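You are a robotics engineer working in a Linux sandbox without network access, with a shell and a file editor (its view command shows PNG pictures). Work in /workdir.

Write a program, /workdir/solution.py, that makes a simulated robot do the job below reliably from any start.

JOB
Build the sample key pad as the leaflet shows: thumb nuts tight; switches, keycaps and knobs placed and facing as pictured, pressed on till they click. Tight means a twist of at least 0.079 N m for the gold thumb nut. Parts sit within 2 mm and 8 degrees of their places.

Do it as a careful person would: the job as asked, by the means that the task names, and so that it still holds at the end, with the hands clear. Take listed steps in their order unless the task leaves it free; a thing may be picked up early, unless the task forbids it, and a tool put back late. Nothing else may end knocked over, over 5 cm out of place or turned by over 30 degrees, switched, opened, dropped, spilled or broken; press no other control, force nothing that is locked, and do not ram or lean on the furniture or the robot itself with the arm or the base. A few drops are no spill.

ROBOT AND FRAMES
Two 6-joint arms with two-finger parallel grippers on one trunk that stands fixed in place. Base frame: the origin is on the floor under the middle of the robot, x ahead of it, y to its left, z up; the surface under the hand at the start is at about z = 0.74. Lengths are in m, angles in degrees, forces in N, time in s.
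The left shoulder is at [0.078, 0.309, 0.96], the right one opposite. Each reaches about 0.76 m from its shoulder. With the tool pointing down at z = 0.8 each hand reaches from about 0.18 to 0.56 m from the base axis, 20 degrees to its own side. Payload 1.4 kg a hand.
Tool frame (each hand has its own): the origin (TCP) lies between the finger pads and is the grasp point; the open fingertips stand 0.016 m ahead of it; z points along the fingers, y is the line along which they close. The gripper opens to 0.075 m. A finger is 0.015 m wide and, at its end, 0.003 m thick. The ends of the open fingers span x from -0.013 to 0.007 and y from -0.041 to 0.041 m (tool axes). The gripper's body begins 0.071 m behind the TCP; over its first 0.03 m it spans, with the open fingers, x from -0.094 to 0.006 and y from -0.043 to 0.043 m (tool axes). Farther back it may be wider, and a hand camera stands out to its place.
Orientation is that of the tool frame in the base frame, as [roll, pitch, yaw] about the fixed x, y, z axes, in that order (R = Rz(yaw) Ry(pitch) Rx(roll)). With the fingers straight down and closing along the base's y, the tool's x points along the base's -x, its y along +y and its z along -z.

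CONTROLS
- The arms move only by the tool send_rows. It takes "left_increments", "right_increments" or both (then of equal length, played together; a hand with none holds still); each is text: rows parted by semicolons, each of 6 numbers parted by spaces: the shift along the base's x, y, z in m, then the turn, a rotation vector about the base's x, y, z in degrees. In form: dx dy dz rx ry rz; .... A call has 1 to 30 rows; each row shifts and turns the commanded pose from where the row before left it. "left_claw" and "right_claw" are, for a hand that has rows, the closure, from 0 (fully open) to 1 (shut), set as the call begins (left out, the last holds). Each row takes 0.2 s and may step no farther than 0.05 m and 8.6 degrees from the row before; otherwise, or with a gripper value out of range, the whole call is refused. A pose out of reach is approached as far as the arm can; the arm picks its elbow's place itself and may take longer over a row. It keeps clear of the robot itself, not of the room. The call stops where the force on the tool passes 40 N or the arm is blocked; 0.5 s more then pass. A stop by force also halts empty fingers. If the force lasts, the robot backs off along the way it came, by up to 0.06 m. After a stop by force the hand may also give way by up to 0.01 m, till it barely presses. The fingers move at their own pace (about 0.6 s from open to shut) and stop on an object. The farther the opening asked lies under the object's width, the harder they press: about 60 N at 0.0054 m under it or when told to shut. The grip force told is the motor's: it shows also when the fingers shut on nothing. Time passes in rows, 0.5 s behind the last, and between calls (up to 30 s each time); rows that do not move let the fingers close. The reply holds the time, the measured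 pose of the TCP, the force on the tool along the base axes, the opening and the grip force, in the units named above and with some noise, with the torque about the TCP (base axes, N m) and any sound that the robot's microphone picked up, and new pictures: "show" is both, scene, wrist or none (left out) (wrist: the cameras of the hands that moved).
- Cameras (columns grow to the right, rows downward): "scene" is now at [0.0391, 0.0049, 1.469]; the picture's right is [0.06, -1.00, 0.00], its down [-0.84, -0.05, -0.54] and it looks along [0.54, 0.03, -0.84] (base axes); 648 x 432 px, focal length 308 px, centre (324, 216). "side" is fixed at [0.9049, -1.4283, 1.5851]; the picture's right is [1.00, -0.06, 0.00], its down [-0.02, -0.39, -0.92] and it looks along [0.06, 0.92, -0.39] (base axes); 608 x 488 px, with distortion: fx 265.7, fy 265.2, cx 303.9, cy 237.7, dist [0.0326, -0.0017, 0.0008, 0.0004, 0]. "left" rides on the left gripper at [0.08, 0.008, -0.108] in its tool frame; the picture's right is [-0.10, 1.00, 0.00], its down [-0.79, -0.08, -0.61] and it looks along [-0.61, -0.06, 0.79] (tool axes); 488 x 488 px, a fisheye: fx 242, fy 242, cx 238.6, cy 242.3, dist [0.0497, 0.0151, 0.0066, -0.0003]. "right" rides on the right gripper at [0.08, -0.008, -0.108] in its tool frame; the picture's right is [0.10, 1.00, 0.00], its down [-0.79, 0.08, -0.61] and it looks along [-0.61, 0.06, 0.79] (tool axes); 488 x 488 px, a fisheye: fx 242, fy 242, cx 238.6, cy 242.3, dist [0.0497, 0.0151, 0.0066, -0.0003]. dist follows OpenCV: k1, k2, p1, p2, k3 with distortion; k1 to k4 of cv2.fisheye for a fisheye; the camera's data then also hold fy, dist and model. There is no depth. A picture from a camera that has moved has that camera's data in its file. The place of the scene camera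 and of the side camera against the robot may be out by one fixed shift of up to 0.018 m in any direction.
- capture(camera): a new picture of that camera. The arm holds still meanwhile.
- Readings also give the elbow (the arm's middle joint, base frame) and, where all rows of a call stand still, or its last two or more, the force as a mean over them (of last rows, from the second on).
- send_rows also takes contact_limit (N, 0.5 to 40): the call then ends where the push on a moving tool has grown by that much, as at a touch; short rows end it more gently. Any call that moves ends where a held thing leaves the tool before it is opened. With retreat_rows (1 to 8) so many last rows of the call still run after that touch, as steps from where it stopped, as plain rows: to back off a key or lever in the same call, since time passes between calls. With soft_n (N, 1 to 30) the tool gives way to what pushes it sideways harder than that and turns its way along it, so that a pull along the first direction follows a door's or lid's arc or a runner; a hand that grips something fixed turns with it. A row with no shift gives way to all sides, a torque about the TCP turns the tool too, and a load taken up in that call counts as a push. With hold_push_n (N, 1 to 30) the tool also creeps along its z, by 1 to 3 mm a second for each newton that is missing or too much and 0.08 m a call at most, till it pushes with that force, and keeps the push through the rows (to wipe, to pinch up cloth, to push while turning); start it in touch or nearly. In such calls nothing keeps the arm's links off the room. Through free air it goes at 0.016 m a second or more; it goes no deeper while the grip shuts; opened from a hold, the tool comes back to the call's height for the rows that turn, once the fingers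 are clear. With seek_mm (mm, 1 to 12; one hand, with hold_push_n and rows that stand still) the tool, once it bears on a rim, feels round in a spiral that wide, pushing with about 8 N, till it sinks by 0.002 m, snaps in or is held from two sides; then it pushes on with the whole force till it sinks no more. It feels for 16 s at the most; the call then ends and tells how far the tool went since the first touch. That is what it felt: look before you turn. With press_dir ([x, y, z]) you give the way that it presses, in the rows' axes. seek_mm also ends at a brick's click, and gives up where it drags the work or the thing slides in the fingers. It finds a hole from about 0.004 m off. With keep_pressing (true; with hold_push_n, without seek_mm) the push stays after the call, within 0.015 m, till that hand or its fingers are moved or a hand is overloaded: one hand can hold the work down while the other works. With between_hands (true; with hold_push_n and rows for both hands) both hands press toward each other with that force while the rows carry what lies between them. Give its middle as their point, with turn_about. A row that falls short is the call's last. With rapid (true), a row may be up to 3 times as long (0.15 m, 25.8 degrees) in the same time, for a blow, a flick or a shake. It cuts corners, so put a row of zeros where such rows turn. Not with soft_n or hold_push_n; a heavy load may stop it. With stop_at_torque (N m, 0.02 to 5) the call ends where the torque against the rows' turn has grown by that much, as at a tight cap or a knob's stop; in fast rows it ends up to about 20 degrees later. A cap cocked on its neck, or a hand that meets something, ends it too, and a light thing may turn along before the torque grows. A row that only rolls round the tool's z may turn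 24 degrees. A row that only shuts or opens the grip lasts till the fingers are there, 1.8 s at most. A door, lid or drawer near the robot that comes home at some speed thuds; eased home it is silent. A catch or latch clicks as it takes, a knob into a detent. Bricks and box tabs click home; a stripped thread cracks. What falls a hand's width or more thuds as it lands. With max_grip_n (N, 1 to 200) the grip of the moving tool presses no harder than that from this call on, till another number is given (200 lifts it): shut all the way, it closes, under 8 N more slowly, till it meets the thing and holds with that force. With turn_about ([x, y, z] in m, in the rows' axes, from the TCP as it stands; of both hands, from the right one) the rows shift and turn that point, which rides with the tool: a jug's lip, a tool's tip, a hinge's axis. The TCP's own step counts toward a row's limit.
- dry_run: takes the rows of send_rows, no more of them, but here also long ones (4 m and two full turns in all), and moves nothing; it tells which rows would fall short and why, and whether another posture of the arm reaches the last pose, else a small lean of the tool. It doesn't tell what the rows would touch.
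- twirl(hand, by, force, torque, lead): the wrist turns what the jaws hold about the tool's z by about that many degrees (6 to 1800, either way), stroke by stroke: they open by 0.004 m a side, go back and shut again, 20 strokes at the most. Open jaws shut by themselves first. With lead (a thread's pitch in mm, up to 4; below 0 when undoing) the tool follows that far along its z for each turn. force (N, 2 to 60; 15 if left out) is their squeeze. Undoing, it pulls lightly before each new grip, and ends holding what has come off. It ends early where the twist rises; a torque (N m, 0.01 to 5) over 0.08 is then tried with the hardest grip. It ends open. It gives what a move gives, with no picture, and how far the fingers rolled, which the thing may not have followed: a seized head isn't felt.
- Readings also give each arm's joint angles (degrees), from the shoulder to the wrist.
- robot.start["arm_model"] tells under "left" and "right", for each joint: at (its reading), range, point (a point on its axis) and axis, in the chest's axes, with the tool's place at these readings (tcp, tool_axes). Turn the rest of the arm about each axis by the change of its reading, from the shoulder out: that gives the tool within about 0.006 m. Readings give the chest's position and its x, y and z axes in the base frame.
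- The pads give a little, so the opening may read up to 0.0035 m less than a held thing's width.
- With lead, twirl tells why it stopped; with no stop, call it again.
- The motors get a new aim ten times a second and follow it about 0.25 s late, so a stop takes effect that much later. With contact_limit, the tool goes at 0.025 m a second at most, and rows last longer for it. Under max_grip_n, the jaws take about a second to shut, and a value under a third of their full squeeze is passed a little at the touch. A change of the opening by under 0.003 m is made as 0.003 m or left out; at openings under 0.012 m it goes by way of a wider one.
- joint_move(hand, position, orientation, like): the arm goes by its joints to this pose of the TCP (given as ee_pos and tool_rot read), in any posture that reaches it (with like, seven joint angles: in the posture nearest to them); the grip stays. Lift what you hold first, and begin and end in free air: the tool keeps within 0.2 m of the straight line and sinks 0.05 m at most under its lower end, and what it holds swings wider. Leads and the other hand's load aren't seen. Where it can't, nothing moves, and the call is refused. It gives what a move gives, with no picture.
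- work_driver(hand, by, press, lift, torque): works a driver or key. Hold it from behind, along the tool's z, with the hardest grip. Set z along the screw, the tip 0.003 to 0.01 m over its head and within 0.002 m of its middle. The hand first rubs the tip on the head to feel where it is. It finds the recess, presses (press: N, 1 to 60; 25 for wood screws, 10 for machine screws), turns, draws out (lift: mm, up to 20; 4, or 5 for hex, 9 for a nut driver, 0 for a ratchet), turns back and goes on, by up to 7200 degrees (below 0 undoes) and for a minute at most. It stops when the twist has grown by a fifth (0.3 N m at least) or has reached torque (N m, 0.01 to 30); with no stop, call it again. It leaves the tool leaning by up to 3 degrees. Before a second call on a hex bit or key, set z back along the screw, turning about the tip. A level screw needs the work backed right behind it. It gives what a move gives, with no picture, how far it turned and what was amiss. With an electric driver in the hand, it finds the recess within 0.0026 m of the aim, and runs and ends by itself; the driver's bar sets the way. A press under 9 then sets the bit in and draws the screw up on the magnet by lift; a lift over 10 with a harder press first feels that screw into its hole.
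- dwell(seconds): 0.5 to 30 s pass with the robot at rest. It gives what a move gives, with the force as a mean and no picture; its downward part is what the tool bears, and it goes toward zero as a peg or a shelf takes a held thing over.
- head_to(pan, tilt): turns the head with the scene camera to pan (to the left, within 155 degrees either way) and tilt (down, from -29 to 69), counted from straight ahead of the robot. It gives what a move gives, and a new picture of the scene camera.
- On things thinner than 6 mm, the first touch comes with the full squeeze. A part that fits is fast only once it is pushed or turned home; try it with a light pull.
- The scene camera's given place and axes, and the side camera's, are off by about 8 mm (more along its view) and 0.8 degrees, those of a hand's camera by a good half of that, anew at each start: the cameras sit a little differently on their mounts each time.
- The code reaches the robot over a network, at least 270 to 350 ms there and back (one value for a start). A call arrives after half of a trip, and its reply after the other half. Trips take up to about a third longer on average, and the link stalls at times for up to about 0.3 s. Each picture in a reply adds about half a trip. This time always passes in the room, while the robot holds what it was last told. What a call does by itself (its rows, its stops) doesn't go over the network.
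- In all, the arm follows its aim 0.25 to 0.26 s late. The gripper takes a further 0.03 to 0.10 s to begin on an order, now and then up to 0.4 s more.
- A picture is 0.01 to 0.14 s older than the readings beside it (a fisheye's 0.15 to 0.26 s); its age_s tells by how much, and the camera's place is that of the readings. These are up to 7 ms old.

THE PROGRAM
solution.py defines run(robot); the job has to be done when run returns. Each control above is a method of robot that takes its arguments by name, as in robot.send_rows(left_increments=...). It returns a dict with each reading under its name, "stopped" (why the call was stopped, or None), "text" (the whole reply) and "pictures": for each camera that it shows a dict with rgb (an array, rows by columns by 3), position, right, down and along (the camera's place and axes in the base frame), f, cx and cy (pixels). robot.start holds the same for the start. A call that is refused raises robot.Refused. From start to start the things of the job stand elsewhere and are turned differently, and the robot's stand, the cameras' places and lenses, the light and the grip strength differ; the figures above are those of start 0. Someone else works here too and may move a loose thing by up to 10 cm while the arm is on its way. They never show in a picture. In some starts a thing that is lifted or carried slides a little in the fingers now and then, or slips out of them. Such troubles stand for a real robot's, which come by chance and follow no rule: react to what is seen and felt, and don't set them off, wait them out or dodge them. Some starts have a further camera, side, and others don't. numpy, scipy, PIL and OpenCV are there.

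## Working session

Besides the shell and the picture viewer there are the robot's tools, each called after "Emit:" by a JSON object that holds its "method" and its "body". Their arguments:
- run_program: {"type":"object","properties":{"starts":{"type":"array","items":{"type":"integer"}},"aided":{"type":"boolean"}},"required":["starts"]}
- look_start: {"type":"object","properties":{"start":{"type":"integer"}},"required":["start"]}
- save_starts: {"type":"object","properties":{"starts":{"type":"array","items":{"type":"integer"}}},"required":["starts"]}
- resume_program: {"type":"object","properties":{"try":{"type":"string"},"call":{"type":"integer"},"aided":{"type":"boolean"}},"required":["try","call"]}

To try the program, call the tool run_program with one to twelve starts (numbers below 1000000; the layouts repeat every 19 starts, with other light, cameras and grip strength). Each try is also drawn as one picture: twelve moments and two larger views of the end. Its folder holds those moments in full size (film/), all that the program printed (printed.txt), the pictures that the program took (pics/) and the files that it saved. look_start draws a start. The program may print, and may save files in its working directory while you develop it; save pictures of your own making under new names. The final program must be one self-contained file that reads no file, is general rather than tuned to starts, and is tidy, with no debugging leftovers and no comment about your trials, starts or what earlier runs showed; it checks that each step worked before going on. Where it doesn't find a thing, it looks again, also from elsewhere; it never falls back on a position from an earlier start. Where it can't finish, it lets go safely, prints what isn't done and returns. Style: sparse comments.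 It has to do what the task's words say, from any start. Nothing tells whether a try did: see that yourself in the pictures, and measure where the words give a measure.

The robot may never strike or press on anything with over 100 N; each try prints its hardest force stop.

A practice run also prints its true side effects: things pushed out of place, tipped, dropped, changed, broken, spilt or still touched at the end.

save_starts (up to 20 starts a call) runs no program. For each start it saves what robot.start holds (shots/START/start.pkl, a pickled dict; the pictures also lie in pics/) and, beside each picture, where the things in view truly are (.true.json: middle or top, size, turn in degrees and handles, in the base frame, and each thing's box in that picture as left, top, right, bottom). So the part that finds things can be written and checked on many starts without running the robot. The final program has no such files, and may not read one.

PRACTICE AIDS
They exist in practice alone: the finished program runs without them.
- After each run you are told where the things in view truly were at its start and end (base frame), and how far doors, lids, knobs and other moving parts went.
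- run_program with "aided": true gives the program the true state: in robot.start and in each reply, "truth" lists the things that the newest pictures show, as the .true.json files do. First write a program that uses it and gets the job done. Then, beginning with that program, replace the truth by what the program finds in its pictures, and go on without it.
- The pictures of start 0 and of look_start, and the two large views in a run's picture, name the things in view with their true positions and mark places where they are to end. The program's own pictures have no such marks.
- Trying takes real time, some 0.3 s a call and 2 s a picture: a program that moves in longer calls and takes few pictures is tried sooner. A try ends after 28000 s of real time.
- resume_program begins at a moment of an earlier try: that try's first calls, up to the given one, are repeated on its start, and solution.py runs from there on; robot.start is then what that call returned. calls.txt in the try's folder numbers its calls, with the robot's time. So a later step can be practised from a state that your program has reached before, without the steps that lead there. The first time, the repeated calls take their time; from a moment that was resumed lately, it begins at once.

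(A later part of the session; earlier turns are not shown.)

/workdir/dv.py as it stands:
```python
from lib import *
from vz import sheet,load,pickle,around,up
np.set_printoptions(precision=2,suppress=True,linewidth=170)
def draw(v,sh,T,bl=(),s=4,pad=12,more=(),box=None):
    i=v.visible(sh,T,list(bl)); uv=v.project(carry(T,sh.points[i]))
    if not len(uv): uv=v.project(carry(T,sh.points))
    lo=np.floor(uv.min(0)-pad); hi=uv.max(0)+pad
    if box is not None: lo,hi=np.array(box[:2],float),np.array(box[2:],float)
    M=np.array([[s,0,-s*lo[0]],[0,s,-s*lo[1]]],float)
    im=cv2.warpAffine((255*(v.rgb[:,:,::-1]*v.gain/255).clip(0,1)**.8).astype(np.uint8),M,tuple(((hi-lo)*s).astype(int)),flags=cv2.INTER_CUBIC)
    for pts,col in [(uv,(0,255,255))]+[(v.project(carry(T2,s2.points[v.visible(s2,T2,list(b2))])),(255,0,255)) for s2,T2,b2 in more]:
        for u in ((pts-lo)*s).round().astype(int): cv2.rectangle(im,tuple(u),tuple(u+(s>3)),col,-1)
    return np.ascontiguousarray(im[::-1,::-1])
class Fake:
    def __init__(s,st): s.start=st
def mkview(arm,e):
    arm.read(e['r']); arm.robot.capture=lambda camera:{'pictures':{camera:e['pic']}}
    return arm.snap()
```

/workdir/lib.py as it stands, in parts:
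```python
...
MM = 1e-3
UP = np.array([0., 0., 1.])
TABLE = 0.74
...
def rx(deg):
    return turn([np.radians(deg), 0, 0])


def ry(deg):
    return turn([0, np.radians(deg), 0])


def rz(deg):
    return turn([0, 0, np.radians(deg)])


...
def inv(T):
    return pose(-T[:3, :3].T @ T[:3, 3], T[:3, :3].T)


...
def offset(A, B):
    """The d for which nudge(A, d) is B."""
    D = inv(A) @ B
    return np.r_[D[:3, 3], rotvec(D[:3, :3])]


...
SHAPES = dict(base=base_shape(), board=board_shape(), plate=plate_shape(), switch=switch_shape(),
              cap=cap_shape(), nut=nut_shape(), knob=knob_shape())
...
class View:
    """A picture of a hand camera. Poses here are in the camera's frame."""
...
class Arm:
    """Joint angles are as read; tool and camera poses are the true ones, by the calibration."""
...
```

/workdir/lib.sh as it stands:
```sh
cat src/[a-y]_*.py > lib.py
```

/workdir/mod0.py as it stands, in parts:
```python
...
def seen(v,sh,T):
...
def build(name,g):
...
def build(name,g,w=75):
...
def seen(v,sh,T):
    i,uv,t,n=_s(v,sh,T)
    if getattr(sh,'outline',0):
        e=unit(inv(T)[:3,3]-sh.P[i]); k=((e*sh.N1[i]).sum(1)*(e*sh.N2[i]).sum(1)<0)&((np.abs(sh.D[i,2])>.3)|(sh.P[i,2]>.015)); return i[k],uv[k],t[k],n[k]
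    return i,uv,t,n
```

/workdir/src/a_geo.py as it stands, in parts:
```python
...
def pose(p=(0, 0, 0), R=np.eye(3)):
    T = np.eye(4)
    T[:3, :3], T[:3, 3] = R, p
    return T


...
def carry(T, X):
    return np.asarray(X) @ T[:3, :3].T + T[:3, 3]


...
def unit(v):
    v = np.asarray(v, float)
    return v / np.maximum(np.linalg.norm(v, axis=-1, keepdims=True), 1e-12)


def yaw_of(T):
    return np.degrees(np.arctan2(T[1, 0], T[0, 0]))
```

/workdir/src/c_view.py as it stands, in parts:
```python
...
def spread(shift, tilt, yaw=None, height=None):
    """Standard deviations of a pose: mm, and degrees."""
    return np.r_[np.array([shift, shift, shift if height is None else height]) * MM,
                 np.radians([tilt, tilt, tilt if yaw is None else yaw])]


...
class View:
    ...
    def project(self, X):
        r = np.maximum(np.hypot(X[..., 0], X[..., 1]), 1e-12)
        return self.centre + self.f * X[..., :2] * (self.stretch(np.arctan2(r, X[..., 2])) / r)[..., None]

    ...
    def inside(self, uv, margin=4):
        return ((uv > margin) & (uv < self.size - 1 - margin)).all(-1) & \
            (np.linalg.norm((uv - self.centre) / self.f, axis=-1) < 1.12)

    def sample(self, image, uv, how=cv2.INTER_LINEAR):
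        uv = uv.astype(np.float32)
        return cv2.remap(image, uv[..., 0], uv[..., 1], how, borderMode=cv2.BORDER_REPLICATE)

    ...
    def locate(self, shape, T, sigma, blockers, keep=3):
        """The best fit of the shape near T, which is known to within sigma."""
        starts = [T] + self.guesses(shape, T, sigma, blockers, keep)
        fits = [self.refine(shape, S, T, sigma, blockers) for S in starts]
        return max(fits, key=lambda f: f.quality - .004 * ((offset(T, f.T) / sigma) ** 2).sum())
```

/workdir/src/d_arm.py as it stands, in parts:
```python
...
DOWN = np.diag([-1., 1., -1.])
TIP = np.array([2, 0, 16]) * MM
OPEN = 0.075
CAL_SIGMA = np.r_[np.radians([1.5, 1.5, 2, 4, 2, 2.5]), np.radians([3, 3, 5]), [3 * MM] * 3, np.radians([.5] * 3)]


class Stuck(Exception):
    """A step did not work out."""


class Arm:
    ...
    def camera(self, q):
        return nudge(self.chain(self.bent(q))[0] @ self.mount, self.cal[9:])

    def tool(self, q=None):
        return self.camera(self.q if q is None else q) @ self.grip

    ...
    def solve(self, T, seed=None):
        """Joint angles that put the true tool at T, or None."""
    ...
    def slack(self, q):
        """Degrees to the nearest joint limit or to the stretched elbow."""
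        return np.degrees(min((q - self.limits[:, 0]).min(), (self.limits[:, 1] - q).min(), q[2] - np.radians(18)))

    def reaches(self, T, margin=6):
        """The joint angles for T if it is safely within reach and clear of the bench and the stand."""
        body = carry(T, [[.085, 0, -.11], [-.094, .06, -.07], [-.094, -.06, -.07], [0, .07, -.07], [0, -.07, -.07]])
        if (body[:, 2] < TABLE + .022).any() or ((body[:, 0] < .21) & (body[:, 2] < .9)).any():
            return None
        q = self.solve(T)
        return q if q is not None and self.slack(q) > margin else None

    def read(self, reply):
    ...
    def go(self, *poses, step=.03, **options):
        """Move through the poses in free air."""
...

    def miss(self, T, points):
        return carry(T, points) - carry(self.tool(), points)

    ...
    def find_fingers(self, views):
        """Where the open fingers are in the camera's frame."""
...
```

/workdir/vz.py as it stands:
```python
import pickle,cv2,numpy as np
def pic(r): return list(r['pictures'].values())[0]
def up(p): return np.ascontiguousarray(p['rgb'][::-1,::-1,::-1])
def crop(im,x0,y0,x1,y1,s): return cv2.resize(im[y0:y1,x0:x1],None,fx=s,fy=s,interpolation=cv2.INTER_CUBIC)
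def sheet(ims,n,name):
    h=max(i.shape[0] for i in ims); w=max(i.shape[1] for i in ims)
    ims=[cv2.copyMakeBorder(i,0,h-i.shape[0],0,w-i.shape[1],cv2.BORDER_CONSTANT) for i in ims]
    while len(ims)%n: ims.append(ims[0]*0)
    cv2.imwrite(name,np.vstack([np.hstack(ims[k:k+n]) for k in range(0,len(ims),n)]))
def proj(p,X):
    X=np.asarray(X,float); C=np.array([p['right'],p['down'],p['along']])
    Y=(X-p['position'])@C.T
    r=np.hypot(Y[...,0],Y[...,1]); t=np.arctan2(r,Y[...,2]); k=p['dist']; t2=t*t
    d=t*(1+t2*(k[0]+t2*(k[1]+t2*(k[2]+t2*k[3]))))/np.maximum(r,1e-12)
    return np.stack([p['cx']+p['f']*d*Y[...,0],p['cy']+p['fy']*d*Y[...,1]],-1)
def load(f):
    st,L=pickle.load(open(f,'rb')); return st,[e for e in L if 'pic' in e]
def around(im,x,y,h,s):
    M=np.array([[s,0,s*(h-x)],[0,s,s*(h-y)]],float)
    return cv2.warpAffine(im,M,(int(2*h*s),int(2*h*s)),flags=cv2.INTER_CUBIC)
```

```bash
cd /workdir && cat > lay.py <<'E'
import json,glob,numpy as np
def things(s):
    out={}
    for f in glob.glob(f'shots/{s}/pics/*.true.json'):
        for t in json.load(open(f))['things']:
            out[(t['name'],tuple(t['centre']))]=t
    return list(out.values())
if __name__=='__main__':
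  ab={'key pad base':'BA','key pad board':'BO','switch plate':'PL','gold thumb nut':'n','plain silver knob':'k'}
  for s in range(19):
    T=things(s); o=[]
    for t in T:
        n=t['name']
        if 'battery' in n: continue
        a=ab.get(n) or (('s' if 'switch' in n else 'c')+n[:2] if 'key' in n else n)
        c=t['centre']
        o.append(f"{a}({c[0]*100:.0f},{c[1]*100:.0f}"+(f",{t['yaw']:.0f}°" if a.isupper() else '')+(f",t{t['tilt']}" if t['tilt']>3 else '')+')')
    print(s,len(o),' '.join(sorted(o)))
E
python3 lay.py
```

```text
0 15 BA(45,1,-9°) BO(42,30,-115°) PL(58,29,-89°) cgr(48,-27) cgr(52,19) cor(61,10) cwh(67,6) k(40,-22) k(54,-17) n(42,-16) n(60,-20) sbl(35,-21) sbr(58,-6) sre(69,-26) sye(68,-15)
1 15 BA(38,7,-3°) BO(40,40,88°,t7) PL(49,35,-92°) cgr(36,-1) cgr(40,25) cor(38,20) cwh(27,-20) k(34,-20) k(53,-2) n(50,21) n(56,-9) sbl(53,13) sbr(57,10) sre(58,-19) sye(44,18)
2 14 BA(49,4,-95°) BO(36,6,120°,t15) PL(53,25,-93°) cgr(32,-12) cgr(41,3) cor(57,8) cwh(38,9) k(23,-8) n(46,17) n(55,2) sbl(25,-14) sbr(28,-23) sre(56,-14) sye(57,-24)
3 15 BA(48,13,-82°) BO(35,29,-68°) PL(52,35,-92°) cgr(28,0) cgr(30,10) cor(54,0) cwh(33,15) k(57,-11) k(62,9) n(40,11) n(57,-5) sbl(60,4) sbr(30,-6) sre(26,-15) sye(40,-22)
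4 15 BA(48,14,-90°) BO(39,34,26°) PL(53,36,-90°) cgr(36,4) cgr(62,-15) cor(62,-5) cwh(34,12) k(49,-14) k(60,17) n(34,16) n(60,-18) sbl(41,-1) sbr(39,17) sre(51,-1) sye(53,23)
5 13 BA(55,-2,-175°) BO(35,-2,-46°) PL(49,25,-72°) cgr(29,-6) cwh(48,-33) k(56,-35) k(61,-14) n(49,-9) n(54,-14) red thumb nut(44,-77) sbl(52,4) sbr(49,-28) small backup supply(44,-74)
6 15 BA(34,10,-76°) BO(36,28,-179°) PL(52,27,-89°) cgr(43,7) cgr(44,-6) cor(56,-32) cwh(56,1) k(34,-15) k(50,-12) n(45,11) n(60,1) sbl(51,-3) sbr(53,12) sre(53,-16) sye(39,-3)
7 15 BA(52,12,-2°) BO(34,19,95°) PL(52,26,-93°) cgr(37,-14) cgr(55,-26) cor(56,1) cwh(40,1) k(44,-3) k(53,-16) n(58,-23) n(65,-3) sbl(66,-25) sbr(62,6) sre(28,3) sye(70,-27)
8 15 BA(44,22,152°) BO(41,47,90°,t29) PL(52,46,-106°) cgr(36,6) cgr(58,25) cor(48,7) cwh(48,-10) k(59,31) k(62,9) n(31,15) n(34,-7) sbl(56,-14) sbr(43,33) sre(54,12) sye(38,-6,t145)
9 15 BA(53,8,-90°) BO(37,18,-179°) PL(57,31,-89°) cgr(35,9) cgr(54,-17) cor(59,0) cwh(60,-27) k(43,13) k(56,-8) n(39,-4) n(45,8) sbl(60,-4) sbr(39,2) sre(45,3) sye(42,-8)
10 15 BA(56,15,52°) BO(39,43,103°,t4) PL(50,38,-97°,t5) cgr(31,-6) cgr(52,-2) cor(45,-22) cwh(56,3) k(43,12) k(50,-10) n(31,6) n(44,22) sbl(59,-1) sbr(50,-17) sre(62,-1) sye(43,17)
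11 16 BA(31,17,-176°) BO(40,36,-112°,t6) PL(54,37,-91°) cgr(42,8) cgr(49,9) cor(57,-10) cwh(55,-19) k(34,-21) k(51,-2) leaflet(75,21) n(30,-14) n(30,-9) sbl(60,18) sbr(36,-5) sre(60,7) sye(46,17)
12 15 BA(38,6,46°) BO(39,29,-90°,t5) PL(50,26,-97°,t16) cgr(27,-26) cgr(60,-20) cor(37,-10) cwh(29,-12) k(48,-6) k(52,-24) n(60,16) n(62,-24) red thumb nut(44,-77) sbl(35,-25) sre(54,6) sye(57,-31)
13 15 BA(40,14,-177°) BO(41,39,-139°,t9) PL(53,31,-90°) cgr(50,-10) cgr(63,-15) cor(56,-9) cwh(56,-23) k(46,-26) k(60,0) n(49,-5) n(53,10) sbl(39,-27) sbr(48,7) sre(62,10) sye(51,-15)
14 15 BA(59,21,99°) BO(34,28,92°) PL(49,44,-89°) cgr(30,0) cgr(50,8) cor(50,31) cwh(43,20) k(50,28) k(57,-6) n(52,-8) n(53,18) sbl(31,16) sbr(38,-1) sre(58,6) sye(42,30)
15 15 BA(48,4,-90°) BO(35,5,-86°) PL(50,27,-89°,t17) cgr(43,-3) cgr(63,-0) cor(42,9) cwh(59,4) k(50,-23) k(55,-14) n(25,-21) n(60,8) sbl(47,-16,t75) sbr(29,6) sre(57,-35) sye(60,-23)
16 15 BA(32,3,-74°) BO(38,38,36°,t6) PL(53,36,-90°) cgr(44,-21) cgr(58,-0) cor(61,17) cwh(71,-6) k(44,8) k(53,19) n(47,16) n(54,15) sbl(51,-17) sbr(56,-9) sre(48,4) sye(33,23)
17 15 BA(41,17,77°) BO(66,36,-82°) PL(56,30,-89°,t22) cgr(37,-8) cgr(68,-26) cor(50,-1) cwh(31,0) k(54,-32) k(63,5) n(37,2) n(62,14) sbl(33,9) sbr(54,9) sre(48,10) sye(58,8)
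18 14 BA(30,24,-46°) BO(34,4,-152°) PL(49,27,-86°,t5) cgr(55,-30) cor(37,-23) cwh(58,-17) k(29,-22) k(37,-12) n(29,-7) n(49,8) sbl(54,-22) sbr(63,-16) sre(50,-2) sye(46,-6)
```

```bash
cd /workdir && ls runs/007_start18 runs/007_start18/pics | head -30; head -20 runs/007_start18/calls.txt | cut -c1-200; cat runs/007_start18/pics/$(ls runs/007_start18/pics | grep json | tail -1); df -h /workdir | tail -1; du -sh runs; python3 -c "
import pickle
st,L=pickle.load(open('runs/007_start18/log.pkl','rb'))
print(st.keys()); print([e for e in L if 'pic' not in e][3]['r']['text'])"
```

```text
runs/007_start18:
calls.txt
film
film.png
log.pkl
pics
printed.txt
solution.py

runs/007_start18/pics:
000_left.json
000_left.png
000_right.json
000_right.png
000_scene.json
000_scene.png
000_side.json
000_side.png
006_left.json
006_left.png
009_left.json
009_left.png
014_left.json
014_left.png
016_left.json
016_left.png
021_left.json
021_left.png
024_left.json
024_left.png
1 1.6 s send_rows
2 3.7 s send_rows
3 6.3 s send_rows
4 10.3 s send_rows
5 10.7 s capture
6 12.5 s send_rows
7 12.8 s capture
8 14.8 s send_rows
9 17.6 s send_rows
10 19.7 s send_rows
11 20.0 s capture
12 21.8 s send_rows
13 22.2 s capture
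14 24.3 s send_rows
15 26.9 s send_rows
16 29.0 s send_rows
17 29.4 s capture
18 31.2 s send_rows
19 31.6 s capture
20 33.7 s send_rows
{"position": [0.5477, -0.375, 0.884], "right": [-0.9967, 0.0759, -0.0294], "down": [0.0288, 0.6668, 0.7447], "along": [0.0761, 0.7413, -0.6668], "f": 242.0, "cx": 238.6, "cy": 242.3, "fy": 242.0, "dist": [0.0497, 0.0151, 0.0066, -0.0003], "model": "fisheye", "age_s": 0.169}/dev/vda        252G  1.8G   80G   3% /
298M	runs
dict_keys(['stopped', 'text', 'time_s', 'left_ee_pos', 'left_tool_rot', 'left_ft_force', 'left_ft_torque', 'left_width', 'left_grip_force', 'left_joint angles', 'left_elbow', 'right_ee_pos', 'right_tool_rot', 'right_ft_force', 'right_ft_torque', 'right_width', 'right_grip_force', 'right_joint angles', 'right_elbow', 'chest position', 'chest axes', 'head pan, tilt', 'truth', 'pictures', 'arm_model'])
time_s: 10.3
left_ee_pos: [0.3562, 0.0902, 0.9486]
left_tool_rot: [-179.8, 41.7, 90.2]
left_ft_force: [-1.6, -0.7, 0.1]
left_mean force: [-1.13, -0.03, -0.1]
left_ft_torque: [0.02, 0.02, 0.03]
left_width: 0.0751
left_grip_force: 0.0
left_joint angles: [24.0, 7.1, 0.0, 108.2, 44.9, 52.5, -59.1]
left_elbow: [0.1081, 0.279, 1.222]
right_ee_pos: [0.3585, -0.0403, 0.8806]
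right_tool_rot: [179.7, 0.4, -179.7]
right_ft_force: [-0.4, -1.2, 0.5]
right_mean force: [-0.7, -1.14, -0.31]
right_ft_torque: [0.0, -0.05, 0.02]
right_width: 0.0751
right_grip_force: 0.0
right_joint angles: [37.2, 37.4, 0.0, 77.5, 64.6, 90.0, 36.9]
right_elbow: [0.2041, -0.1912, 1.17]
left joints allow a turn about the tool's z of: [50.0, -190.0]
chest position: [-0.0001, 0.0001, 0.96]
chest axes: [[1.0, 0.0, 0.0], [0.0, 1.0, 0.0], [0.0, 0.0, 1.0]]
head pan, tilt: [13.1, 63.3]
```

```bash
cd /workdir && export OMP_NUM_THREADS=1 && python3 -c "
from vz import *
import json,glob
ims=[]
for s,side in ((2,'left'),(2,'right'),(8,'left'),(8,'right'),(13,'left'),(13,'right')):
    im=cv2.imread(f'shots/{s}/pics/000_{side}.png'); ims.append(np.ascontiguousarray(im[::-1,::-1][110:]))
    print(json.load(open(f'shots/{s}/pics/000_{side}.json'))['position'])
sheet(ims,2,'v/a.png')
"
```

```text
[0.2297, 0.1311, 1.0919]
[0.2663, -0.1962, 1.0668]
[0.2176, 0.2677, 1.0668]
[0.1886, -0.0604, 1.1059]
[0.2396, 0.1045, 1.0684]
[0.2058, -0.182, 1.113]
```

View /workdir/v/a.png

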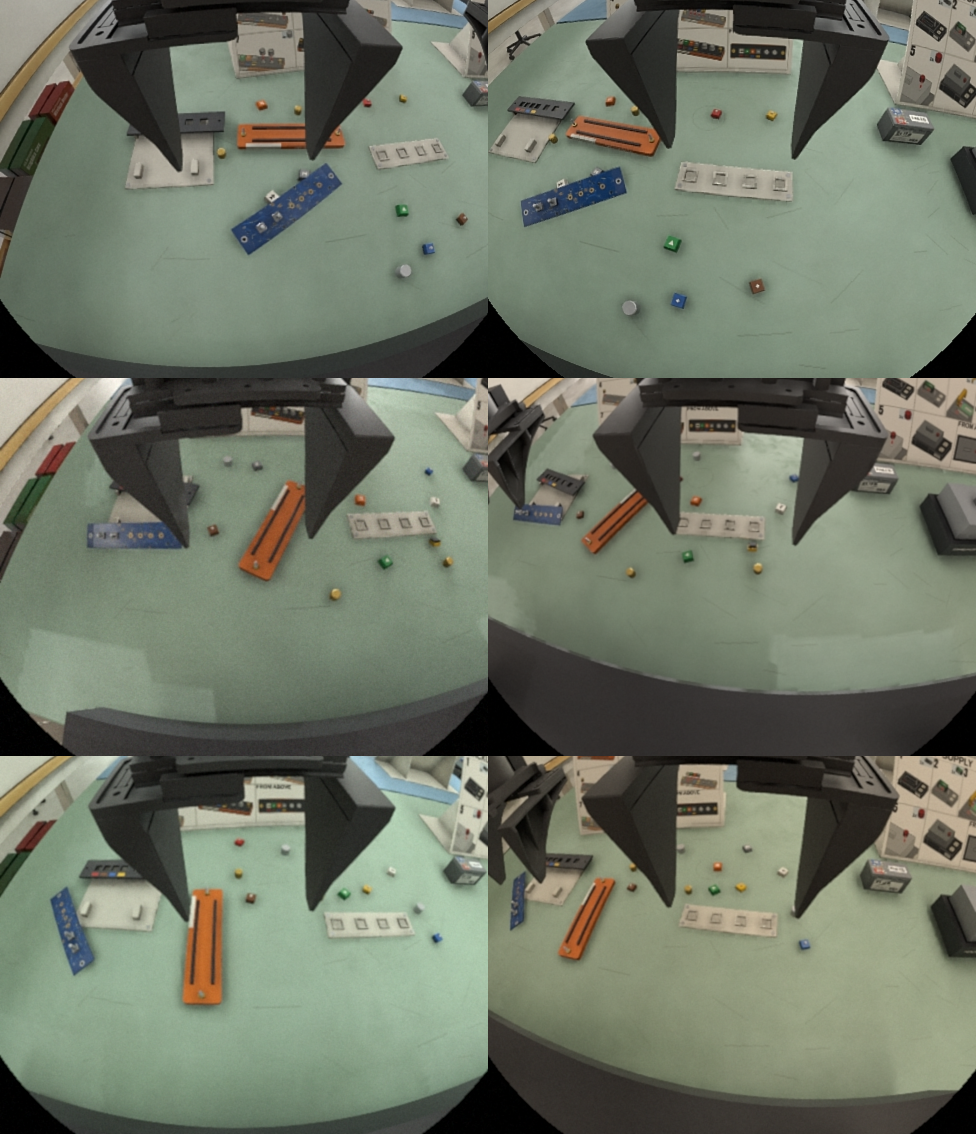

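```bash
cd /workdir && cat > src/f_plan.py <<'E'


# ---------------------------------------------------------------- the bench from above

CELL = 2 * MM
BENCH = np.array([[.18, -.44], [.76, .58]])
GRID = np.stack(np.meshgrid(*(np.arange(a, b, CELL) for a, b in BENCH.T), indexing='ij'), -1)
LENGTHS = dict(base=(190, 50, 9), board=(186, 44, 2), plate=(188, 46, 4))


def disc(radius):
    n = 2 * int(round(radius / CELL)) + 1
    return cv2.getStructuringElement(cv2.MORPH_ELLIPSE, (n, n))


def hand_mask(view):
    """The pixels that the hand itself covers."""
    mask = np.zeros(view.rgb.shape[:2], np.uint8)
    for _, _, V in view.hand:
        a, b = np.triu_indices(len(V), 1)
        P = (V[a] + np.linspace(0, 1, 9)[:, None, None] * (V[b] - V[a])).reshape(-1, 3)
        P = P[unit(P)[:, 2] > .3]
        cv2.fillConvexPoly(mask, cv2.convexHull(view.project(P).round().astype(np.int32)), 1)
    return cv2.dilate(mask, np.ones((9, 9), np.uint8))


class Plan:
    """A picture laid flat on the bench, its colours counted in units of the bench's own."""

    def __init__(self, view, height=5 * MM):
        self.view, self.eye, self.level = view, view.arm.camera(view.q), TABLE + height
        X = carry(inv(self.eye), np.dstack([GRID, np.full(GRID.shape[:2], self.level)]))
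        uv = view.project(X)
        self.range = np.linalg.norm(X, axis=2)
        self.slant = self.range / (self.eye[2, 3] - self.level)
        self.seen = view.inside(uv) & (view.sample(hand_mask(view), uv, cv2.INTER_NEAREST) == 0) & (self.slant < 1.9)
        rgb = view.sample(view.rgb, uv) + 4
        self.bench = np.median(rgb[self.seen], 0)
        self.colour = rgb / self.bench

    def long_parts(self, kind):
        """Rough poses in the camera's frame of what has the colour and the size of this part."""
        r, g, b = self.colour.transpose(2, 0, 1)
        mask = dict(base=(r > 1.6 * g) & (r > 2.2 * b) & (r > .6), board=(b > 1.35 * g) & (b > 1.5 * r),
                    plate=(g < .62) & (r < 1.5 * b) & (b < 1.5 * r))[kind]
        mask = cv2.morphologyEx((mask & self.seen).astype(np.uint8), cv2.MORPH_CLOSE, disc(8 * MM))
        count, labels = cv2.connectedComponents(cv2.morphologyEx(mask, cv2.MORPH_OPEN, disc(12 * MM)))
        length, width, top = np.array(LENGTHS[kind]) * MM
        for k in range(1, count):
            centre, size, angle = cv2.minAreaRect(GRID[labels == k].astype(np.float32))
            scale = length / (max(size) + CELL)
            if .8 < scale < 1.2 and .7 < min(size) * scale / width < 1.4:
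                middle = self.eye[:3, 3] + scale * (np.r_[centre, self.level] - self.eye[:3, 3])
                for half in (0, 180):
                    yield inv(self.eye) @ pose(middle - top * UP, rz(angle + half + 90 * (size[1] > size[0])))
E
sh lib.sh; cat > t1.py <<'E'
from dv import *
import lay,time
ims=[]
for s in range(19):
    st=pickle.load(open(f'shots/{s}/start.pkl','rb')); TT={t['name']:t for t in lay.things(s)}
    for side in ('left','right'):
        A=Arm(Fake(st),side); v=mkview(A,dict(r=st,pic=st['pictures'][side])); A.find_fingers([v]); v=mkview(A,dict(r=st,pic=st['pictures'][side]))
        t0=time.time(); P=Plan(v); o=''
        for kind,nm in (('base','key pad base'),('board','key pad board'),('plate','switch plate')):
            fits=sorted((v.locate(SHAPES[kind],T,spread(4,5,3),v.hand) for T in P.long_parts(kind)),key=lambda f:-f.quality)
            if fits:
                W=P.eye@fits[0].T; t=TT[nm]
                o+=f" {kind} q={[round(f.quality,2) for f in fits]} d={((W[:3,3]-t['centre'])*1e3).round()} yaw{(yaw_of(W)-t['yaw']+180)%360-180:.0f}"
        print(s,side[0],'%.1f'%(time.time()-t0),o)
        if s in (2,8,13,17) : ims.append((np.clip(P.colour*P.seen[...,None]*140,0,255).astype(np.uint8))[::-1,::-1,::-1])
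sheet(ims,2,'v/a.png')
E
export OMP_NUM_THREADS=1 OPENBLAS_NUM_THREADS=1; python3 t1.py
```

```text
0 l 0.0 
0 r 0.0 
1 l 0.2  base q=[0.52, 0.5] d=[  7. -40. -79.] yaw-4
1 r 0.2  plate q=[0.52, 0.49] d=[-44.  -9.  15.] yaw-179
2 l 0.2  board q=[0.82, 0.64] d=[ -5. -11.  -3.] yaw-1
2 r 0.2  board q=[0.51, 0.28] d=[ 23.  44. -55.] yaw179
3 l 0.3  base q=[0.61, 0.47] d=[ 44. -14. -41.] yaw179 board q=[0.81, 0.66] d=[ 16. -16. -10.] yaw-2
3 r 0.0 
4 l 0.0 
4 r 0.0 
5 l 0.0 
5 r 0.0 
6 l 0.3  base q=[0.71, 0.64] d=[  2.   7. -19.] yaw3 board q=[0.76, 0.64] d=[-10.   6.  -6.] yaw3
6 r 0.2  base q=[0.71, 0.71] d=[ -1.   9. -19.] yaw-176
7 l 0.0 
7 r 0.0 
8 l 0.2  base q=[0.78, 0.76] d=[  6. -22. -19.] yaw-5
8 r 0.0 
9 l 0.3  base q=[0.5, 0.48] d=[ 59. -11. -30.] yaw-176 board q=[0.85, 0.68] d=[ 16. -21.  -6.] yaw2
9 r 0.3  base q=[0.6, 0.59] d=[ 25.  63. -69.] yaw-178 board q=[0.77, 0.62] d=[-18.  -5. -23.] yaw3
10 l 0.3  board q=[0.78, 0.67] d=[-31.   2.  -3.] yaw6 plate q=[0.71, 0.45] d=[-34.   7.  16.] yaw5
10 r 0.0 
11 l 0.3  base q=[0.8, 0.77] d=[  9.  -5. -18.] yaw-3 board q=[0.75, 0.6] d=[ 16.  -8. -13.] yaw-3
11 r 0.2  base q=[0.78, 0.75] d=[  5.   1. -15.] yaw-3
12 l 0.3  base q=[0.77, 0.74] d=[ -2.  -7. -13.] yaw2 board q=[0.78, 0.66] d=[ -8.  -6. -14.] yaw2
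12 r 0.0 
13 l 0.3  base q=[0.81, 0.78] d=[  4.  15. -16.] yaw-6 board q=[0.69, 0.56] d=[27. 10.  5.] yaw-5
13 r 0.2  base q=[0.67, 0.66] d=[  8.  -1. -24.] yaw-4
14 l 0.1  board q=[0.81, 0.67] d=[ 8. -8. -4.] yaw-4
14 r 0.0 
15 l 0.1  board q=[0.73, 0.69] d=[-11. -26. -32.] yaw-2
15 r 0.0 
16 l 0.3  base q=[0.81, 0.78] d=[  1.  -7. -13.] yaw-0 board q=[0.83, 0.68] d=[ 4. -7. -9.] yaw-0
16 r 0.2  base q=[0.71, 0.71] d=[  6.   5. -18.] yaw1
17 l 0.2  base q=[0.77, 0.74] d=[  9.  -2. -15.] yaw-1
17 r 0.0 
18 l 0.3  base q=[0.7, 0.7] d=[-12.  11. -20.] yaw179 board q=[0.8, 0.69] d=[-16.  10. -19.] yaw-1
18 r 0.1  board q=[0.81, 0.65] d=[-8.  2. -5.] yaw-1
```

```bash
cd /workdir && python3 - <<'E'
import re
s=open('src/d_arm.py').read()
s=s.replace('''class Stuck(Exception):''','''CRUISE = TABLE + .11


def facing(heading, pitch=0, roll=0):
    """Fingers down, the camera behind them as seen along the heading; pitch swings them forward."""
    return rz(heading) @ ry(-pitch) @ rx(roll) @ DOWN


def lifted(T, dz):
    return pose(dz * UP) @ T


class Stuck(Exception):''').replace("[3 * MM] * 3, np.radians([.5] * 3)]\n\n\nCRUISE","[3 * MM] * 3, np.radians([.5] * 3)]\nCRUISE")
s=s.replace('''    def miss(self, T, points):''','''    def above(self, T, height):
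        """T raised to the height, and drawn in toward the shoulder as far as need be."""
        S = lifted(T, max(0, height - T[2, 3]))
        inward = unit((self.pivots[0] - T[:3, 3]) * [1, 1, 0])
        for k in range(12):
            if self.reaches(pose(k * .01 * inward) @ S, 2) is not None:
                return pose(k * .01 * inward) @ S
        return S

    def travel(self, T, height=CRUISE, **options):
        """Up, across and down to T."""
        now = self.tool()
        d = offset(now, T)
        near = np.hypot(*(T - now)[:2, 3]) < .02 and np.linalg.norm(d[3:]) < .15
        way = [] if near else [self.above(S, height) for S in (now, T) if S[2, 3] < height - .005]
        return self.go(*way, T, **options)

    def park(self):
        T = pose([.26, self.sign * .42, .97], facing(self.sign * 20))
        if np.linalg.norm((self.tool() - T)[:3, 3]) > .04:
            self.travel(T, step=.045)

    def miss(self, T, points):''')
s=s.replace("self_q","waypoint")
s=s.replace("def reaches(self, T, margin=6):","def reaches(self, T, margin=5):")
open('src/d_arm.py','w').write(s)
E
cat > dev.py <<'E'


# ================================================================ DEV ONLY
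import pickle, os, time, traceback
np.set_printoptions(precision=2, suppress=True, linewidth=170)


class Rec:
    def __init__(self, robot):
        self.robot, self.start, self.Refused, self.n, self.log, self.truth = robot, robot.start, robot.Refused, 0, [], robot.start.get('truth')
        self.t = 0

    def __getattr__(self, name):
        if name.startswith('__'):
            raise AttributeError(name)

        def call(**kw):
            self.n += 1
            r = getattr(self.robot, name)(**kw)
            self.t = r.get('time_s', self.t)
            if r.get('truth'):
                self.truth = r['truth']
            self.log.append((self.n, name, kw, {k: v for k, v in r.items() if k != 'pictures'}))
            extra = [l for l in r.get('text', '').split('\n') if l and not l.startswith(('left_', 'right_', 'time_s', 'chest', 'head pan', 'left joints', 'right joints'))]
            if extra and name != 'capture':
                say('   >>', name, ' | '.join(extra)[:300])
            return r
        return call


REC = None
VIEWS = []


def say(*a):
    with open('dev.txt', 'a') as f:
        print('[%d %.0fs]' % (REC.n, REC.t), *a, file=f)


_snap = Arm.snap


def snap(self):
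    v = _snap(self)
    v.n, v.fits = REC.n, []
    VIEWS.append(dict(n=REC.n, side=self.side, q=v.q, width=self.width, grip=self.grip.copy(), cal=self.cal.copy(), fits=v.fits))
    return v


Arm.snap = snap
_locate = View.locate


def locate(self, shape, T, sigma, blockers, *a, **k):
    f = _locate(self, shape, T, sigma, blockers, *a, **k)
    name = next((n for n, s in SHAPES.items() if s is shape), None)
    if name and hasattr(self, 'fits'):
        self.fits.append((name, T, f.T, f.quality, f.count))
    return f


View.locate = locate


class Pk(pickle.Pickler):
    def persistent_id(self, o):
        if o is REC:
            return 'robot'
        for n, s in SHAPES.items():
            if o is s:
                return 'shape:' + n
        if isinstance(o, type) and globals().get(o.__name__) is o:
            return 'class:' + o.__name__


class Un(pickle.Unpickler):
    def persistent_load(self, k):
        return REC if k == 'robot' else SHAPES[k[6:]] if k.startswith('shape:') else globals()[k[6:]]


def checkpoint(job, name):
    with open('ck_%s.pkl' % name, 'wb') as f:
        Pk(f).dump((REC.n, job))
    say('checkpoint', name)


def restore(path):
    REC.n, job = Un(open(path, 'rb')).load()
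    return job


def dev_run(robot, main):
    global REC
    REC = Rec(robot)
    t0 = time.time()
    try:
        main(REC)
    except BaseException:
        say(traceback.format_exc())
        print(traceback.format_exc()[-600:])
    finally:
        print('calls', REC.n, 'pictures', len(VIEWS), 'sim', REC.t, 'real', round(time.time() - t0))
        start = {k: v for k, v in robot.start.items()}
        pickle.dump((start, REC.log, VIEWS), open('log.pkl', 'wb'))
E
cat > build.sh <<'E'
#!/bin/sh
# build.sh [experiment.py]: with an experiment -> dev build, without -> the final file
sh lib.sh
if [ -n "$1" ]; then cat lib.py dev.py "$1" > solution.py; else cat lib.py src/z_run.py > solution.py; fi
python3 -m py_compile solution.py
E
mkdir -p exp; cat > exp/survey.py <<'E'


SURVEY = [(.36, .30, .90, 0, 0, 0), (.52, .42, .90, 10, 15, 0), (.54, .30, .89, -85, 0, 0), (.60, .24, .89, -10, 35, 0),
          (.53, .06, .89, -90, 0, 20), (.36, -.02, .88, -90, 0, 0), (.40, .14, .88, 30, -10, 0), (.33, .16, .88, -30, 0, -15)]


def main(robot):
    arms = [Arm(robot, s) for s in ('left', 'right')]
    for arm, other in (arms, arms[::-1]):
        other.park()
        for x, y, z, h, p, r in SURVEY:
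            T = pose([x, y * arm.sign, z], facing(h * arm.sign, p, r * arm.sign))
            if arm.reaches(T) is None:
                say('unreachable', x, y)
                continue
            arm.travel(T, step=.045)
            say('miss', arm.miss(T, [TIP]) / MM, np.degrees(arm.command - arm.q))
            arm.snap()


def run(robot):
    dev_run(robot, main)
E
sh build.sh exp/survey.py; export OMP_NUM_THREADS=1; python3 - <<'E'
from dv import *
st=pickle.load(open('shots/0/start.pkl','rb')); A=Arm(Fake(st),'left')
exec(open('exp/survey.py').read())
for x,y,z,h,p,r in SURVEY:
    q=A.solve(pose([x,y,z],facing(h,p,r))); print(None if q is None else (np.degrees(q).round(),round(A.slack(q))))
for h in (0,30,60,90,110):
  o=[]
  for p,r in ((0,0),(15,0),(30,0),(45,0),(0,10),(0,20),(0,30)):
    rr=[x for x in np.arange(.3,.8,.005) if A.reaches(pose([.06+x,.3,.755],facing(-h,p,r))) is not None]
    o.append(round(max(rr),3) if rr else None)
  print(h,o)
print(np.degrees(A.limits).T, A.pivots[0])
E
```

```text
(array([  0.,  18., 102.,  60.,  90.,   0.]), 28)
(array([-15.,  44.,  61.,  60.,  89.,  -4.]), 28)
(array([  5.,  54.,  46.,  80.,  90., -80.]), 8)
(array([ 6., 41., 73., 31., 88., -3.]), 55)
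(array([ 35.,  52.,  53.,  58., 101., -57.]), 30)
(array([ 51.,  49.,  57.,  73.,  90., -39.]), 15)
(array([17., 38., 78., 70., 83., 47.]), 18)
(array([ 21.,  22., 102.,  58.,  75., -10.]), 30)
0 [np.float64(0.485), np.float64(0.55), np.float64(0.615), np.float64(0.67), np.float64(0.485), np.float64(0.48), np.float64(0.475)]
30 [np.float64(0.49), np.float64(0.55), np.float64(0.6), np.float64(0.65), np.float64(0.51), np.float64(0.525), np.float64(0.54)]
60 [np.float64(0.51), np.float64(0.54), np.float64(0.57), np.float64(0.595), np.float64(0.54), np.float64(0.575), np.float64(0.605)]
90 [np.float64(0.53), np.float64(0.53), np.float64(0.525), np.float64(0.515), np.float64(0.57), np.float64(0.61), np.float64(0.65)]
110 [np.float64(0.545), np.float64(0.525), None, None, np.float64(0.585), np.float64(0.625), np.float64(0.66)]
[[-148.  -88.    2.  -88.    2. -118.]
 [ 173.  118.  175.   88.  178.  118.]] [0.06 0.3  0.92]
```

Emit:
{"method": "run_program", "body": {"starts": [0,2,8,15], "aided": true}}

```text
start 0: the program ran to its end; ended at 68 s after 34 calls; force stops 0; side effects: none; picture: runs/008_start0/film.png
truly, at the start (base frame, m): key pad base middle [0.454, 0.014, 0.755], turned -9.0 degrees; key pad board middle [0.417, 0.297, 0.752], turned -115.0 degrees; switch plate middle [0.582, 0.289, 0.758], turned -89.0 degrees; gold thumb nut middle [0.418, -0.159, 0.747], turned 106.0 degrees; plain silver knob middle [0.54, -0.168, 0.748], turned -33.0 degrees; gold thumb nut middle [0.605, -0.203, 0.747], turned -24.0 degrees; plain silver knob middle [0.396, -0.222, 0.748], turned -45.0 degrees; red key switch middle [0.69, -0.264, 0.748], turned -80.0 degrees; brown key switch middle [0.584, -0.06, 0.748], turned 172.0 degrees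; blue key switch middle [0.351, -0.207, 0.748], turned 69.0 degrees; yellow key switch middle [0.682, -0.153, 0.748], turned 113.0 degrees; white back keycap middle [0.667, 0.056, 0.745], turned 68.0 degrees; green play keycap middle [0.518, 0.192, 0.745], turned -55.0 degrees; orange pause keycap middle [0.607, 0.101, 0.745], turned -157.0 degrees; grey skip keycap middle [0.485, -0.274, 0.745], turned 59.0 degrees; corroded grey battery middle [0.61, -0.46, 0.766], turned -90.0 degrees
truly, at the end (base frame, m): key pad base middle [0.454, 0.014, 0.755], turned -9.0 degrees; key pad board middle [0.417, 0.297, 0.752], turned -115.0 degrees; switch plate middle [0.582, 0.289, 0.758], turned -89.0 degrees; plain silver knob middle [0.54, -0.168, 0.748], turned -33.0 degrees; gold thumb nut middle [0.605, -0.203, 0.747], turned -24.0 degrees; plain silver knob middle [0.396, -0.222, 0.748], turned -45.0 degrees; red key switch middle [0.69, -0.264, 0.748], turned -80.0 degrees; brown key switch middle [0.584, -0.06, 0.748], turned 172.0 degrees; blue key switch middle [0.351, -0.207, 0.748], turned 69.0 degrees; white back keycap middle [0.667, 0.056, 0.745], turned 68.0 degrees; green play keycap middle [0.518, 0.192, 0.745], turned -55.0 degrees; orange pause keycap middle [0.607, 0.101, 0.745], turned -157.0 degrees; grey skip keycap middle [0.485, -0.274, 0.745], turned 59.0 degrees; corroded grey battery middle [0.61, -0.46, 0.766], turned -90.0 degrees
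calls 34 pictures 16 sim 66.8 real 48

start 2: the program ran to its end; ended at 66 s after 34 calls; force stops 0; side effects: none; picture: runs/008_start2/film.png
truly, at the start (base frame, m): key pad base middle [0.49, 0.041, 0.755], turned -95.0 degrees; key pad board middle [0.358, 0.063, 0.755], turned 120.0 degrees; switch plate middle [0.533, 0.252, 0.758], turned -93.0 degrees; gold thumb nut middle [0.465, 0.166, 0.747], turned 81.0 degrees; plain silver knob middle [0.233, -0.081, 0.748], turned 71.0 degrees; gold thumb nut middle [0.551, 0.016, 0.747], turned 142.0 degrees; red key switch middle [0.56, -0.141, 0.748], turned 76.0 degrees; brown key switch middle [0.283, -0.228, 0.748], turned 21.0 degrees; blue key switch middle [0.254, -0.137, 0.748], turned 173.0 degrees; yellow key switch middle [0.569, -0.241, 0.748], turned -118.0 degrees; white back keycap middle [0.378, 0.091, 0.745], turned 129.0 degrees; green play keycap middle [0.325, -0.115, 0.745], turned -11.0 degrees; orange pause keycap middle [0.575, 0.085, 0.745], turned -74.0 degrees; grey skip keycap middle [0.411, 0.034, 0.745], turned 71.0 degrees; corroded grey battery middle [0.56, -0.51, 0.766], turned -90.0 degrees
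truly, at the end (base frame, m): key pad base middle [0.49, 0.041, 0.755], turned -95.0 degrees; key pad board middle [0.358, 0.063, 0.755], turned 120.0 degrees; switch plate middle [0.533, 0.252, 0.758], turned -93.0 degrees; plain silver knob middle [0.233, -0.081, 0.748], turned 71.0 degrees; gold thumb nut middle [0.551, 0.016, 0.747], turned 142.0 degrees; plain silver knob middle [0.582, -0.036, 0.748], turned 60.0 degrees; red key switch middle [0.56, -0.141, 0.748], turned 76.0 degrees; brown key switch middle [0.283, -0.228, 0.748], turned 21.0 degrees; blue key switch middle [0.254, -0.137, 0.748], turned 173.0 degrees; yellow key switch middle [0.569, -0.241, 0.748], turned -118.0 degrees; white back keycap middle [0.378, 0.091, 0.745], turned 129.0 degrees; green play keycap middle [0.325, -0.115, 0.745], turned -11.0 degrees; orange pause keycap middle [0.575, 0.085, 0.745], turned -74.0 degrees; grey skip keycap middle [0.411, 0.034, 0.745], turned 71.0 degrees; corroded grey battery middle [0.56, -0.51, 0.766], turned -90.0 degrees
calls 34 pictures 16 sim 65.1 real 47

start 8: the program ran to its end; ended at 66 s after 34 calls; force stops 0; side effects: none; picture: runs/008_start8/film.png
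truly, at the start (base frame, m): key pad base middle [0.435, 0.22, 0.755], turned 152.0 degrees; key pad board middle [0.413, 0.471, 0.76], turned 90.0 degrees; switch plate middle [0.522, 0.456, 0.758], turned -106.0 degrees; gold thumb nut middle [0.314, 0.15, 0.747], turned -112.0 degrees; plain silver knob middle [0.59, 0.312, 0.748], turned 174.0 degrees; gold thumb nut middle [0.344, -0.066, 0.747], turned 173.0 degrees; plain silver knob middle [0.622, 0.094, 0.748], turned 5.0 degrees; red key switch middle [0.543, 0.12, 0.748], turned -37.0 degrees; brown key switch middle [0.428, 0.328, 0.748], turned 112.0 degrees; blue key switch middle [0.561, -0.135, 0.748], turned -147.0 degrees; yellow key switch middle [0.384, -0.055, 0.747], turned -89.0 degrees; white back keycap middle [0.475, -0.104, 0.745], turned -24.0 degrees; green play keycap middle [0.359, 0.056, 0.745], turned 114.0 degrees; orange pause keycap middle [0.484, 0.066, 0.745], turned -14.0 degrees; grey skip keycap middle [0.578, 0.253, 0.745], turned -161.0 degrees
truly, at the end (base frame, m): key pad base middle [0.435, 0.22, 0.755], turned 152.0 degrees; key pad board middle [0.413, 0.471, 0.76], turned 90.0 degrees; switch plate middle [0.522, 0.456, 0.758], turned -106.0 degrees; gold thumb nut middle [0.314, 0.15, 0.747], turned -112.0 degrees; plain silver knob middle [0.59, 0.312, 0.748], turned 174.0 degrees; gold thumb nut middle [0.344, -0.066, 0.747], turned 173.0 degrees; plain silver knob middle [0.622, 0.094, 0.748], turned 5.0 degrees; red key switch middle [0.543, 0.12, 0.748], turned -37.0 degrees; brown key switch middle [0.428, 0.328, 0.748], turned 112.0 degrees; blue key switch middle [0.561, -0.135, 0.748], turned -147.0 degrees; yellow key switch middle [0.384, -0.055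, 0.747], turned -89.0 degrees; white back keycap middle [0.475, -0.104, 0.745], turned -24.0 degrees; green play keycap middle [0.359, 0.056, 0.745], turned 114.0 degrees; orange pause keycap middle [0.484, 0.066, 0.745], turned -14.0 degrees; grey skip keycap middle [0.578, 0.253, 0.745], turned -161.0 degrees; corroded grey battery middle [0.56, -0.31, 0.766], turned -90.0 degrees
calls 34 pictures 16 sim 65.4 real 47

start 15: the program ran to its end; ended at 64 s after 34 calls; force stops 0; side effects: none; picture: runs/008_start15/film.png
truly, at the start (base frame, m): key pad base middle [0.48, 0.035, 0.755], turned -90.0 degrees; key pad board middle [0.353, 0.051, 0.75], turned -86.0 degrees; switch plate middle [0.498, 0.27, 0.753], turned -89.0 degrees; gold thumb nut middle [0.604, 0.081, 0.747], turned 94.0 degrees; plain silver knob middle [0.548, -0.137, 0.748], turned -4.0 degrees; gold thumb nut middle [0.253, -0.211, 0.747], turned 141.0 degrees; plain silver knob middle [0.5, -0.226, 0.748], turned -9.0 degrees; red key switch middle [0.567, -0.352, 0.748], turned 100.0 degrees; brown key switch middle [0.294, 0.057, 0.748], turned 110.0 degrees; blue key switch middle [0.466, -0.159, 0.748], turned -19.0 degrees; yellow key switch middle [0.597, -0.228, 0.748], turned -96.0 degrees; white back keycap middle [0.586, 0.036, 0.745], turned -116.0 degrees; green play keycap middle [0.428, -0.029, 0.745], turned 22.0 degrees; orange pause keycap middle [0.419, 0.09, 0.745], turned 137.0 degrees; grey skip keycap middle [0.629, -0.005, 0.745], turned -140.0 degrees
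truly, at the end (base frame, m): key pad base middle [0.48, 0.035, 0.755], turned -90.0 degrees; key pad board middle [0.353, 0.051, 0.75], turned -86.0 degrees; switch plate middle [0.498, 0.27, 0.753], turned -89.0 degrees; gold thumb nut middle [0.604, 0.081, 0.747], turned 94.0 degrees; plain silver knob middle [0.548, -0.137, 0.748], turned -4.0 degrees; gold thumb nut middle [0.253, -0.211, 0.747], turned 141.0 degrees; plain silver knob middle [0.5, -0.226, 0.748], turned -9.0 degrees; red key switch middle [0.567, -0.352, 0.748], turned 100.0 degrees; brown key switch middle [0.294, 0.057, 0.748], turned 110.0 degrees; blue key switch middle [0.466, -0.159, 0.748], turned -19.0 degrees; yellow key switch middle [0.597, -0.228, 0.748], turned -96.0 degrees; white back keycap middle [0.586, 0.036, 0.745], turned -116.0 degrees; green play keycap middle [0.428, -0.029, 0.745], turned 22.0 degrees; orange pause keycap middle [0.419, 0.09, 0.745], turned 137.0 degrees; grey skip keycap middle [0.629, -0.005, 0.745], turned -140.0 degrees; corroded grey battery middle [0.56, -0.51, 0.766], turned -90.0 degrees
calls 34 pictures 16 sim 63.7 real 46
```

```bash
cd /workdir && cat >> dv.py <<'E'
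import json,os
def picture(run,n,side):
    p=json.load(open(f'runs/{run}/pics/{n:03d}_{side}.json')); p['rgb']=cv2.imread(f'runs/{run}/pics/{n:03d}_{side}.png')[:,:,::-1].copy(); return p
class Run:
    """A logged try: rebuilds its views."""
    def __init__(s,run):
        s.run=run; s.start,s.log,s.views=pickle.load(open(f'runs/{run}/log.pkl','rb'))
        s.arms={k:Arm(Fake(s.start),k) for k in ('left','right')}; s.by={e['n']:e for e in s.views}
    def view(s,n,cal=True):
        e=s.by[n]; A=s.arms[e['side']]; A.width=e['width']; A.q=e['q']
        if cal: A.grip,A.cal=e['grip'].copy(),e['cal'].copy()
        A.robot.capture=lambda camera:{'pictures':{camera:picture(s.run,n,camera)}}
        v=A.snap(); v.n=n; v.fits=e['fits']; return v
    def show(s,n,scale=3,box=None,names=None,pad=25):
        v=s.view(n); F=[f for f in v.fits if names is None or f[0] in names]
        if not F: return draw(v,SHAPES['nut'],pose([0,0,9]),s=scale if box else 1,box=box or (0,0,488,400))
        if box is None:
            uv=np.vstack([v.project(carry(f[2],SHAPES[f[0]].points)) for f in F]); box=np.r_[uv.min(0)-pad,uv.max(0)+pad].clip(0,488)
        im=draw(v,SHAPES[F[0][0]],F[0][2],v.hand,s=scale,box=box,more=[(SHAPES[f[0]],f[2],v.hand) for f in F[1:]])
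        cv2.putText(im,f"{n} "+' '.join('%s %.2f'%(f[0],f[3]) for f in F),(3,14),0,.45,(255,255,255),1); return im
E
head -20 runs/008_start2/dev.txt; export OMP_NUM_THREADS=1; python3 - <<'E'
from dv import *
R=Run('008_start2')
sheet([up(picture(R.run,e['n'],e['side']))[130:] for e in R.views[:8]]+[up(picture(R.run,R.views[12]['n'],'right'))[130:]],3,'v/a.png')
E
```

```text
[2 4s] miss [[ 1.47 -1.35 -0.51]] [-0.08  0.66  0.17 -0.31  0.09 -0.11]
[4 6s] miss [[-1.58 -1.81 -3.13]] [ 0.05  0.84 -0.36 -0.11 -0.1  -0.18]
[6 12s] miss [[-0.06  0.61 -0.1 ]] [ 0.14  0.89 -1.05  0.59  0.33 -0.3 ]
[8 16s] miss [[1.09 0.53 1.79]] [ 0.19 -1.17  0.92 -0.75 -0.11  0.16]
[10 21s] miss [[-2.44  1.09 -1.82]] [ 0.3   0.51 -0.    0.31  0.48 -0.18]
[12 23s] miss [[-1.34  1.53 -1.57]] [ 0.29  0.77 -0.35  0.44 -0.08  0.21]
[14 29s] miss [[-1.08 -0.9   0.9 ]] [-0.01 -0.91  0.44 -0.09 -0.27  0.37]
[16 32s] miss [[-0.6  -1.2  -1.08]] [ 0.36 -0.36  0.15 -0.07 -0.43 -0.19]
[19 37s] miss [[-0.96 -0.22 -0.08]] [ 0.18  0.51 -0.4   0.05 -0.21  0.46]
[21 39s] miss [[-1.25  2.23  0.09]] [ 0.01  0.28 -0.11  0.07 -0.32 -0.05]
[23 45s] miss [[-0.78 -0.66 -2.39]] [ 0.2   0.71 -0.25  0.09  0.47 -0.36]
[25 49s] miss [[ 1.54 -1.24  0.36]] [ 0.09 -0.84  0.67 -0.71 -0.15  0.4 ]
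[27 54s] miss [[-0.13 -2.63 -3.01]] [ 0.08  0.65  0.02 -0.02  0.61 -0.54]
[29 56s] miss [[-2.13 -1.03 -3.49]] [ 0.39  0.34  0.81 -0.58 -0.1   0.35]
[31 62s] miss [[-2.2  -0.33 -0.57]] [-0.14 -0.76  0.73 -0.44 -0.29  0.44]
[33 65s] miss [[-0.28 -0.07 -1.46]] [ 0.1  -0.39  0.42 -0.18 -0.5  -0.41]Traceback (most recent call last):
  File "<stdin>", line 3, in <module>
  File "/workdir/dv.py", line 21, in picture
    p=json.load(open(f'runs/{run}/pics/{n:03d}_{side}.json')); p['rgb']=cv2.imread(f'runs/{run}/pics/{n:03d}_{side}.png')[:,:,::-1].copy(); return p
                ~~~~^^^^^^^^^^^^^^^^^^^^^^^^^^^^^^^^^^^^^^^^
FileNotFoundError: [Errno 2] No such file or directory: 'runs/008_start2/pics/005_left.json'
```

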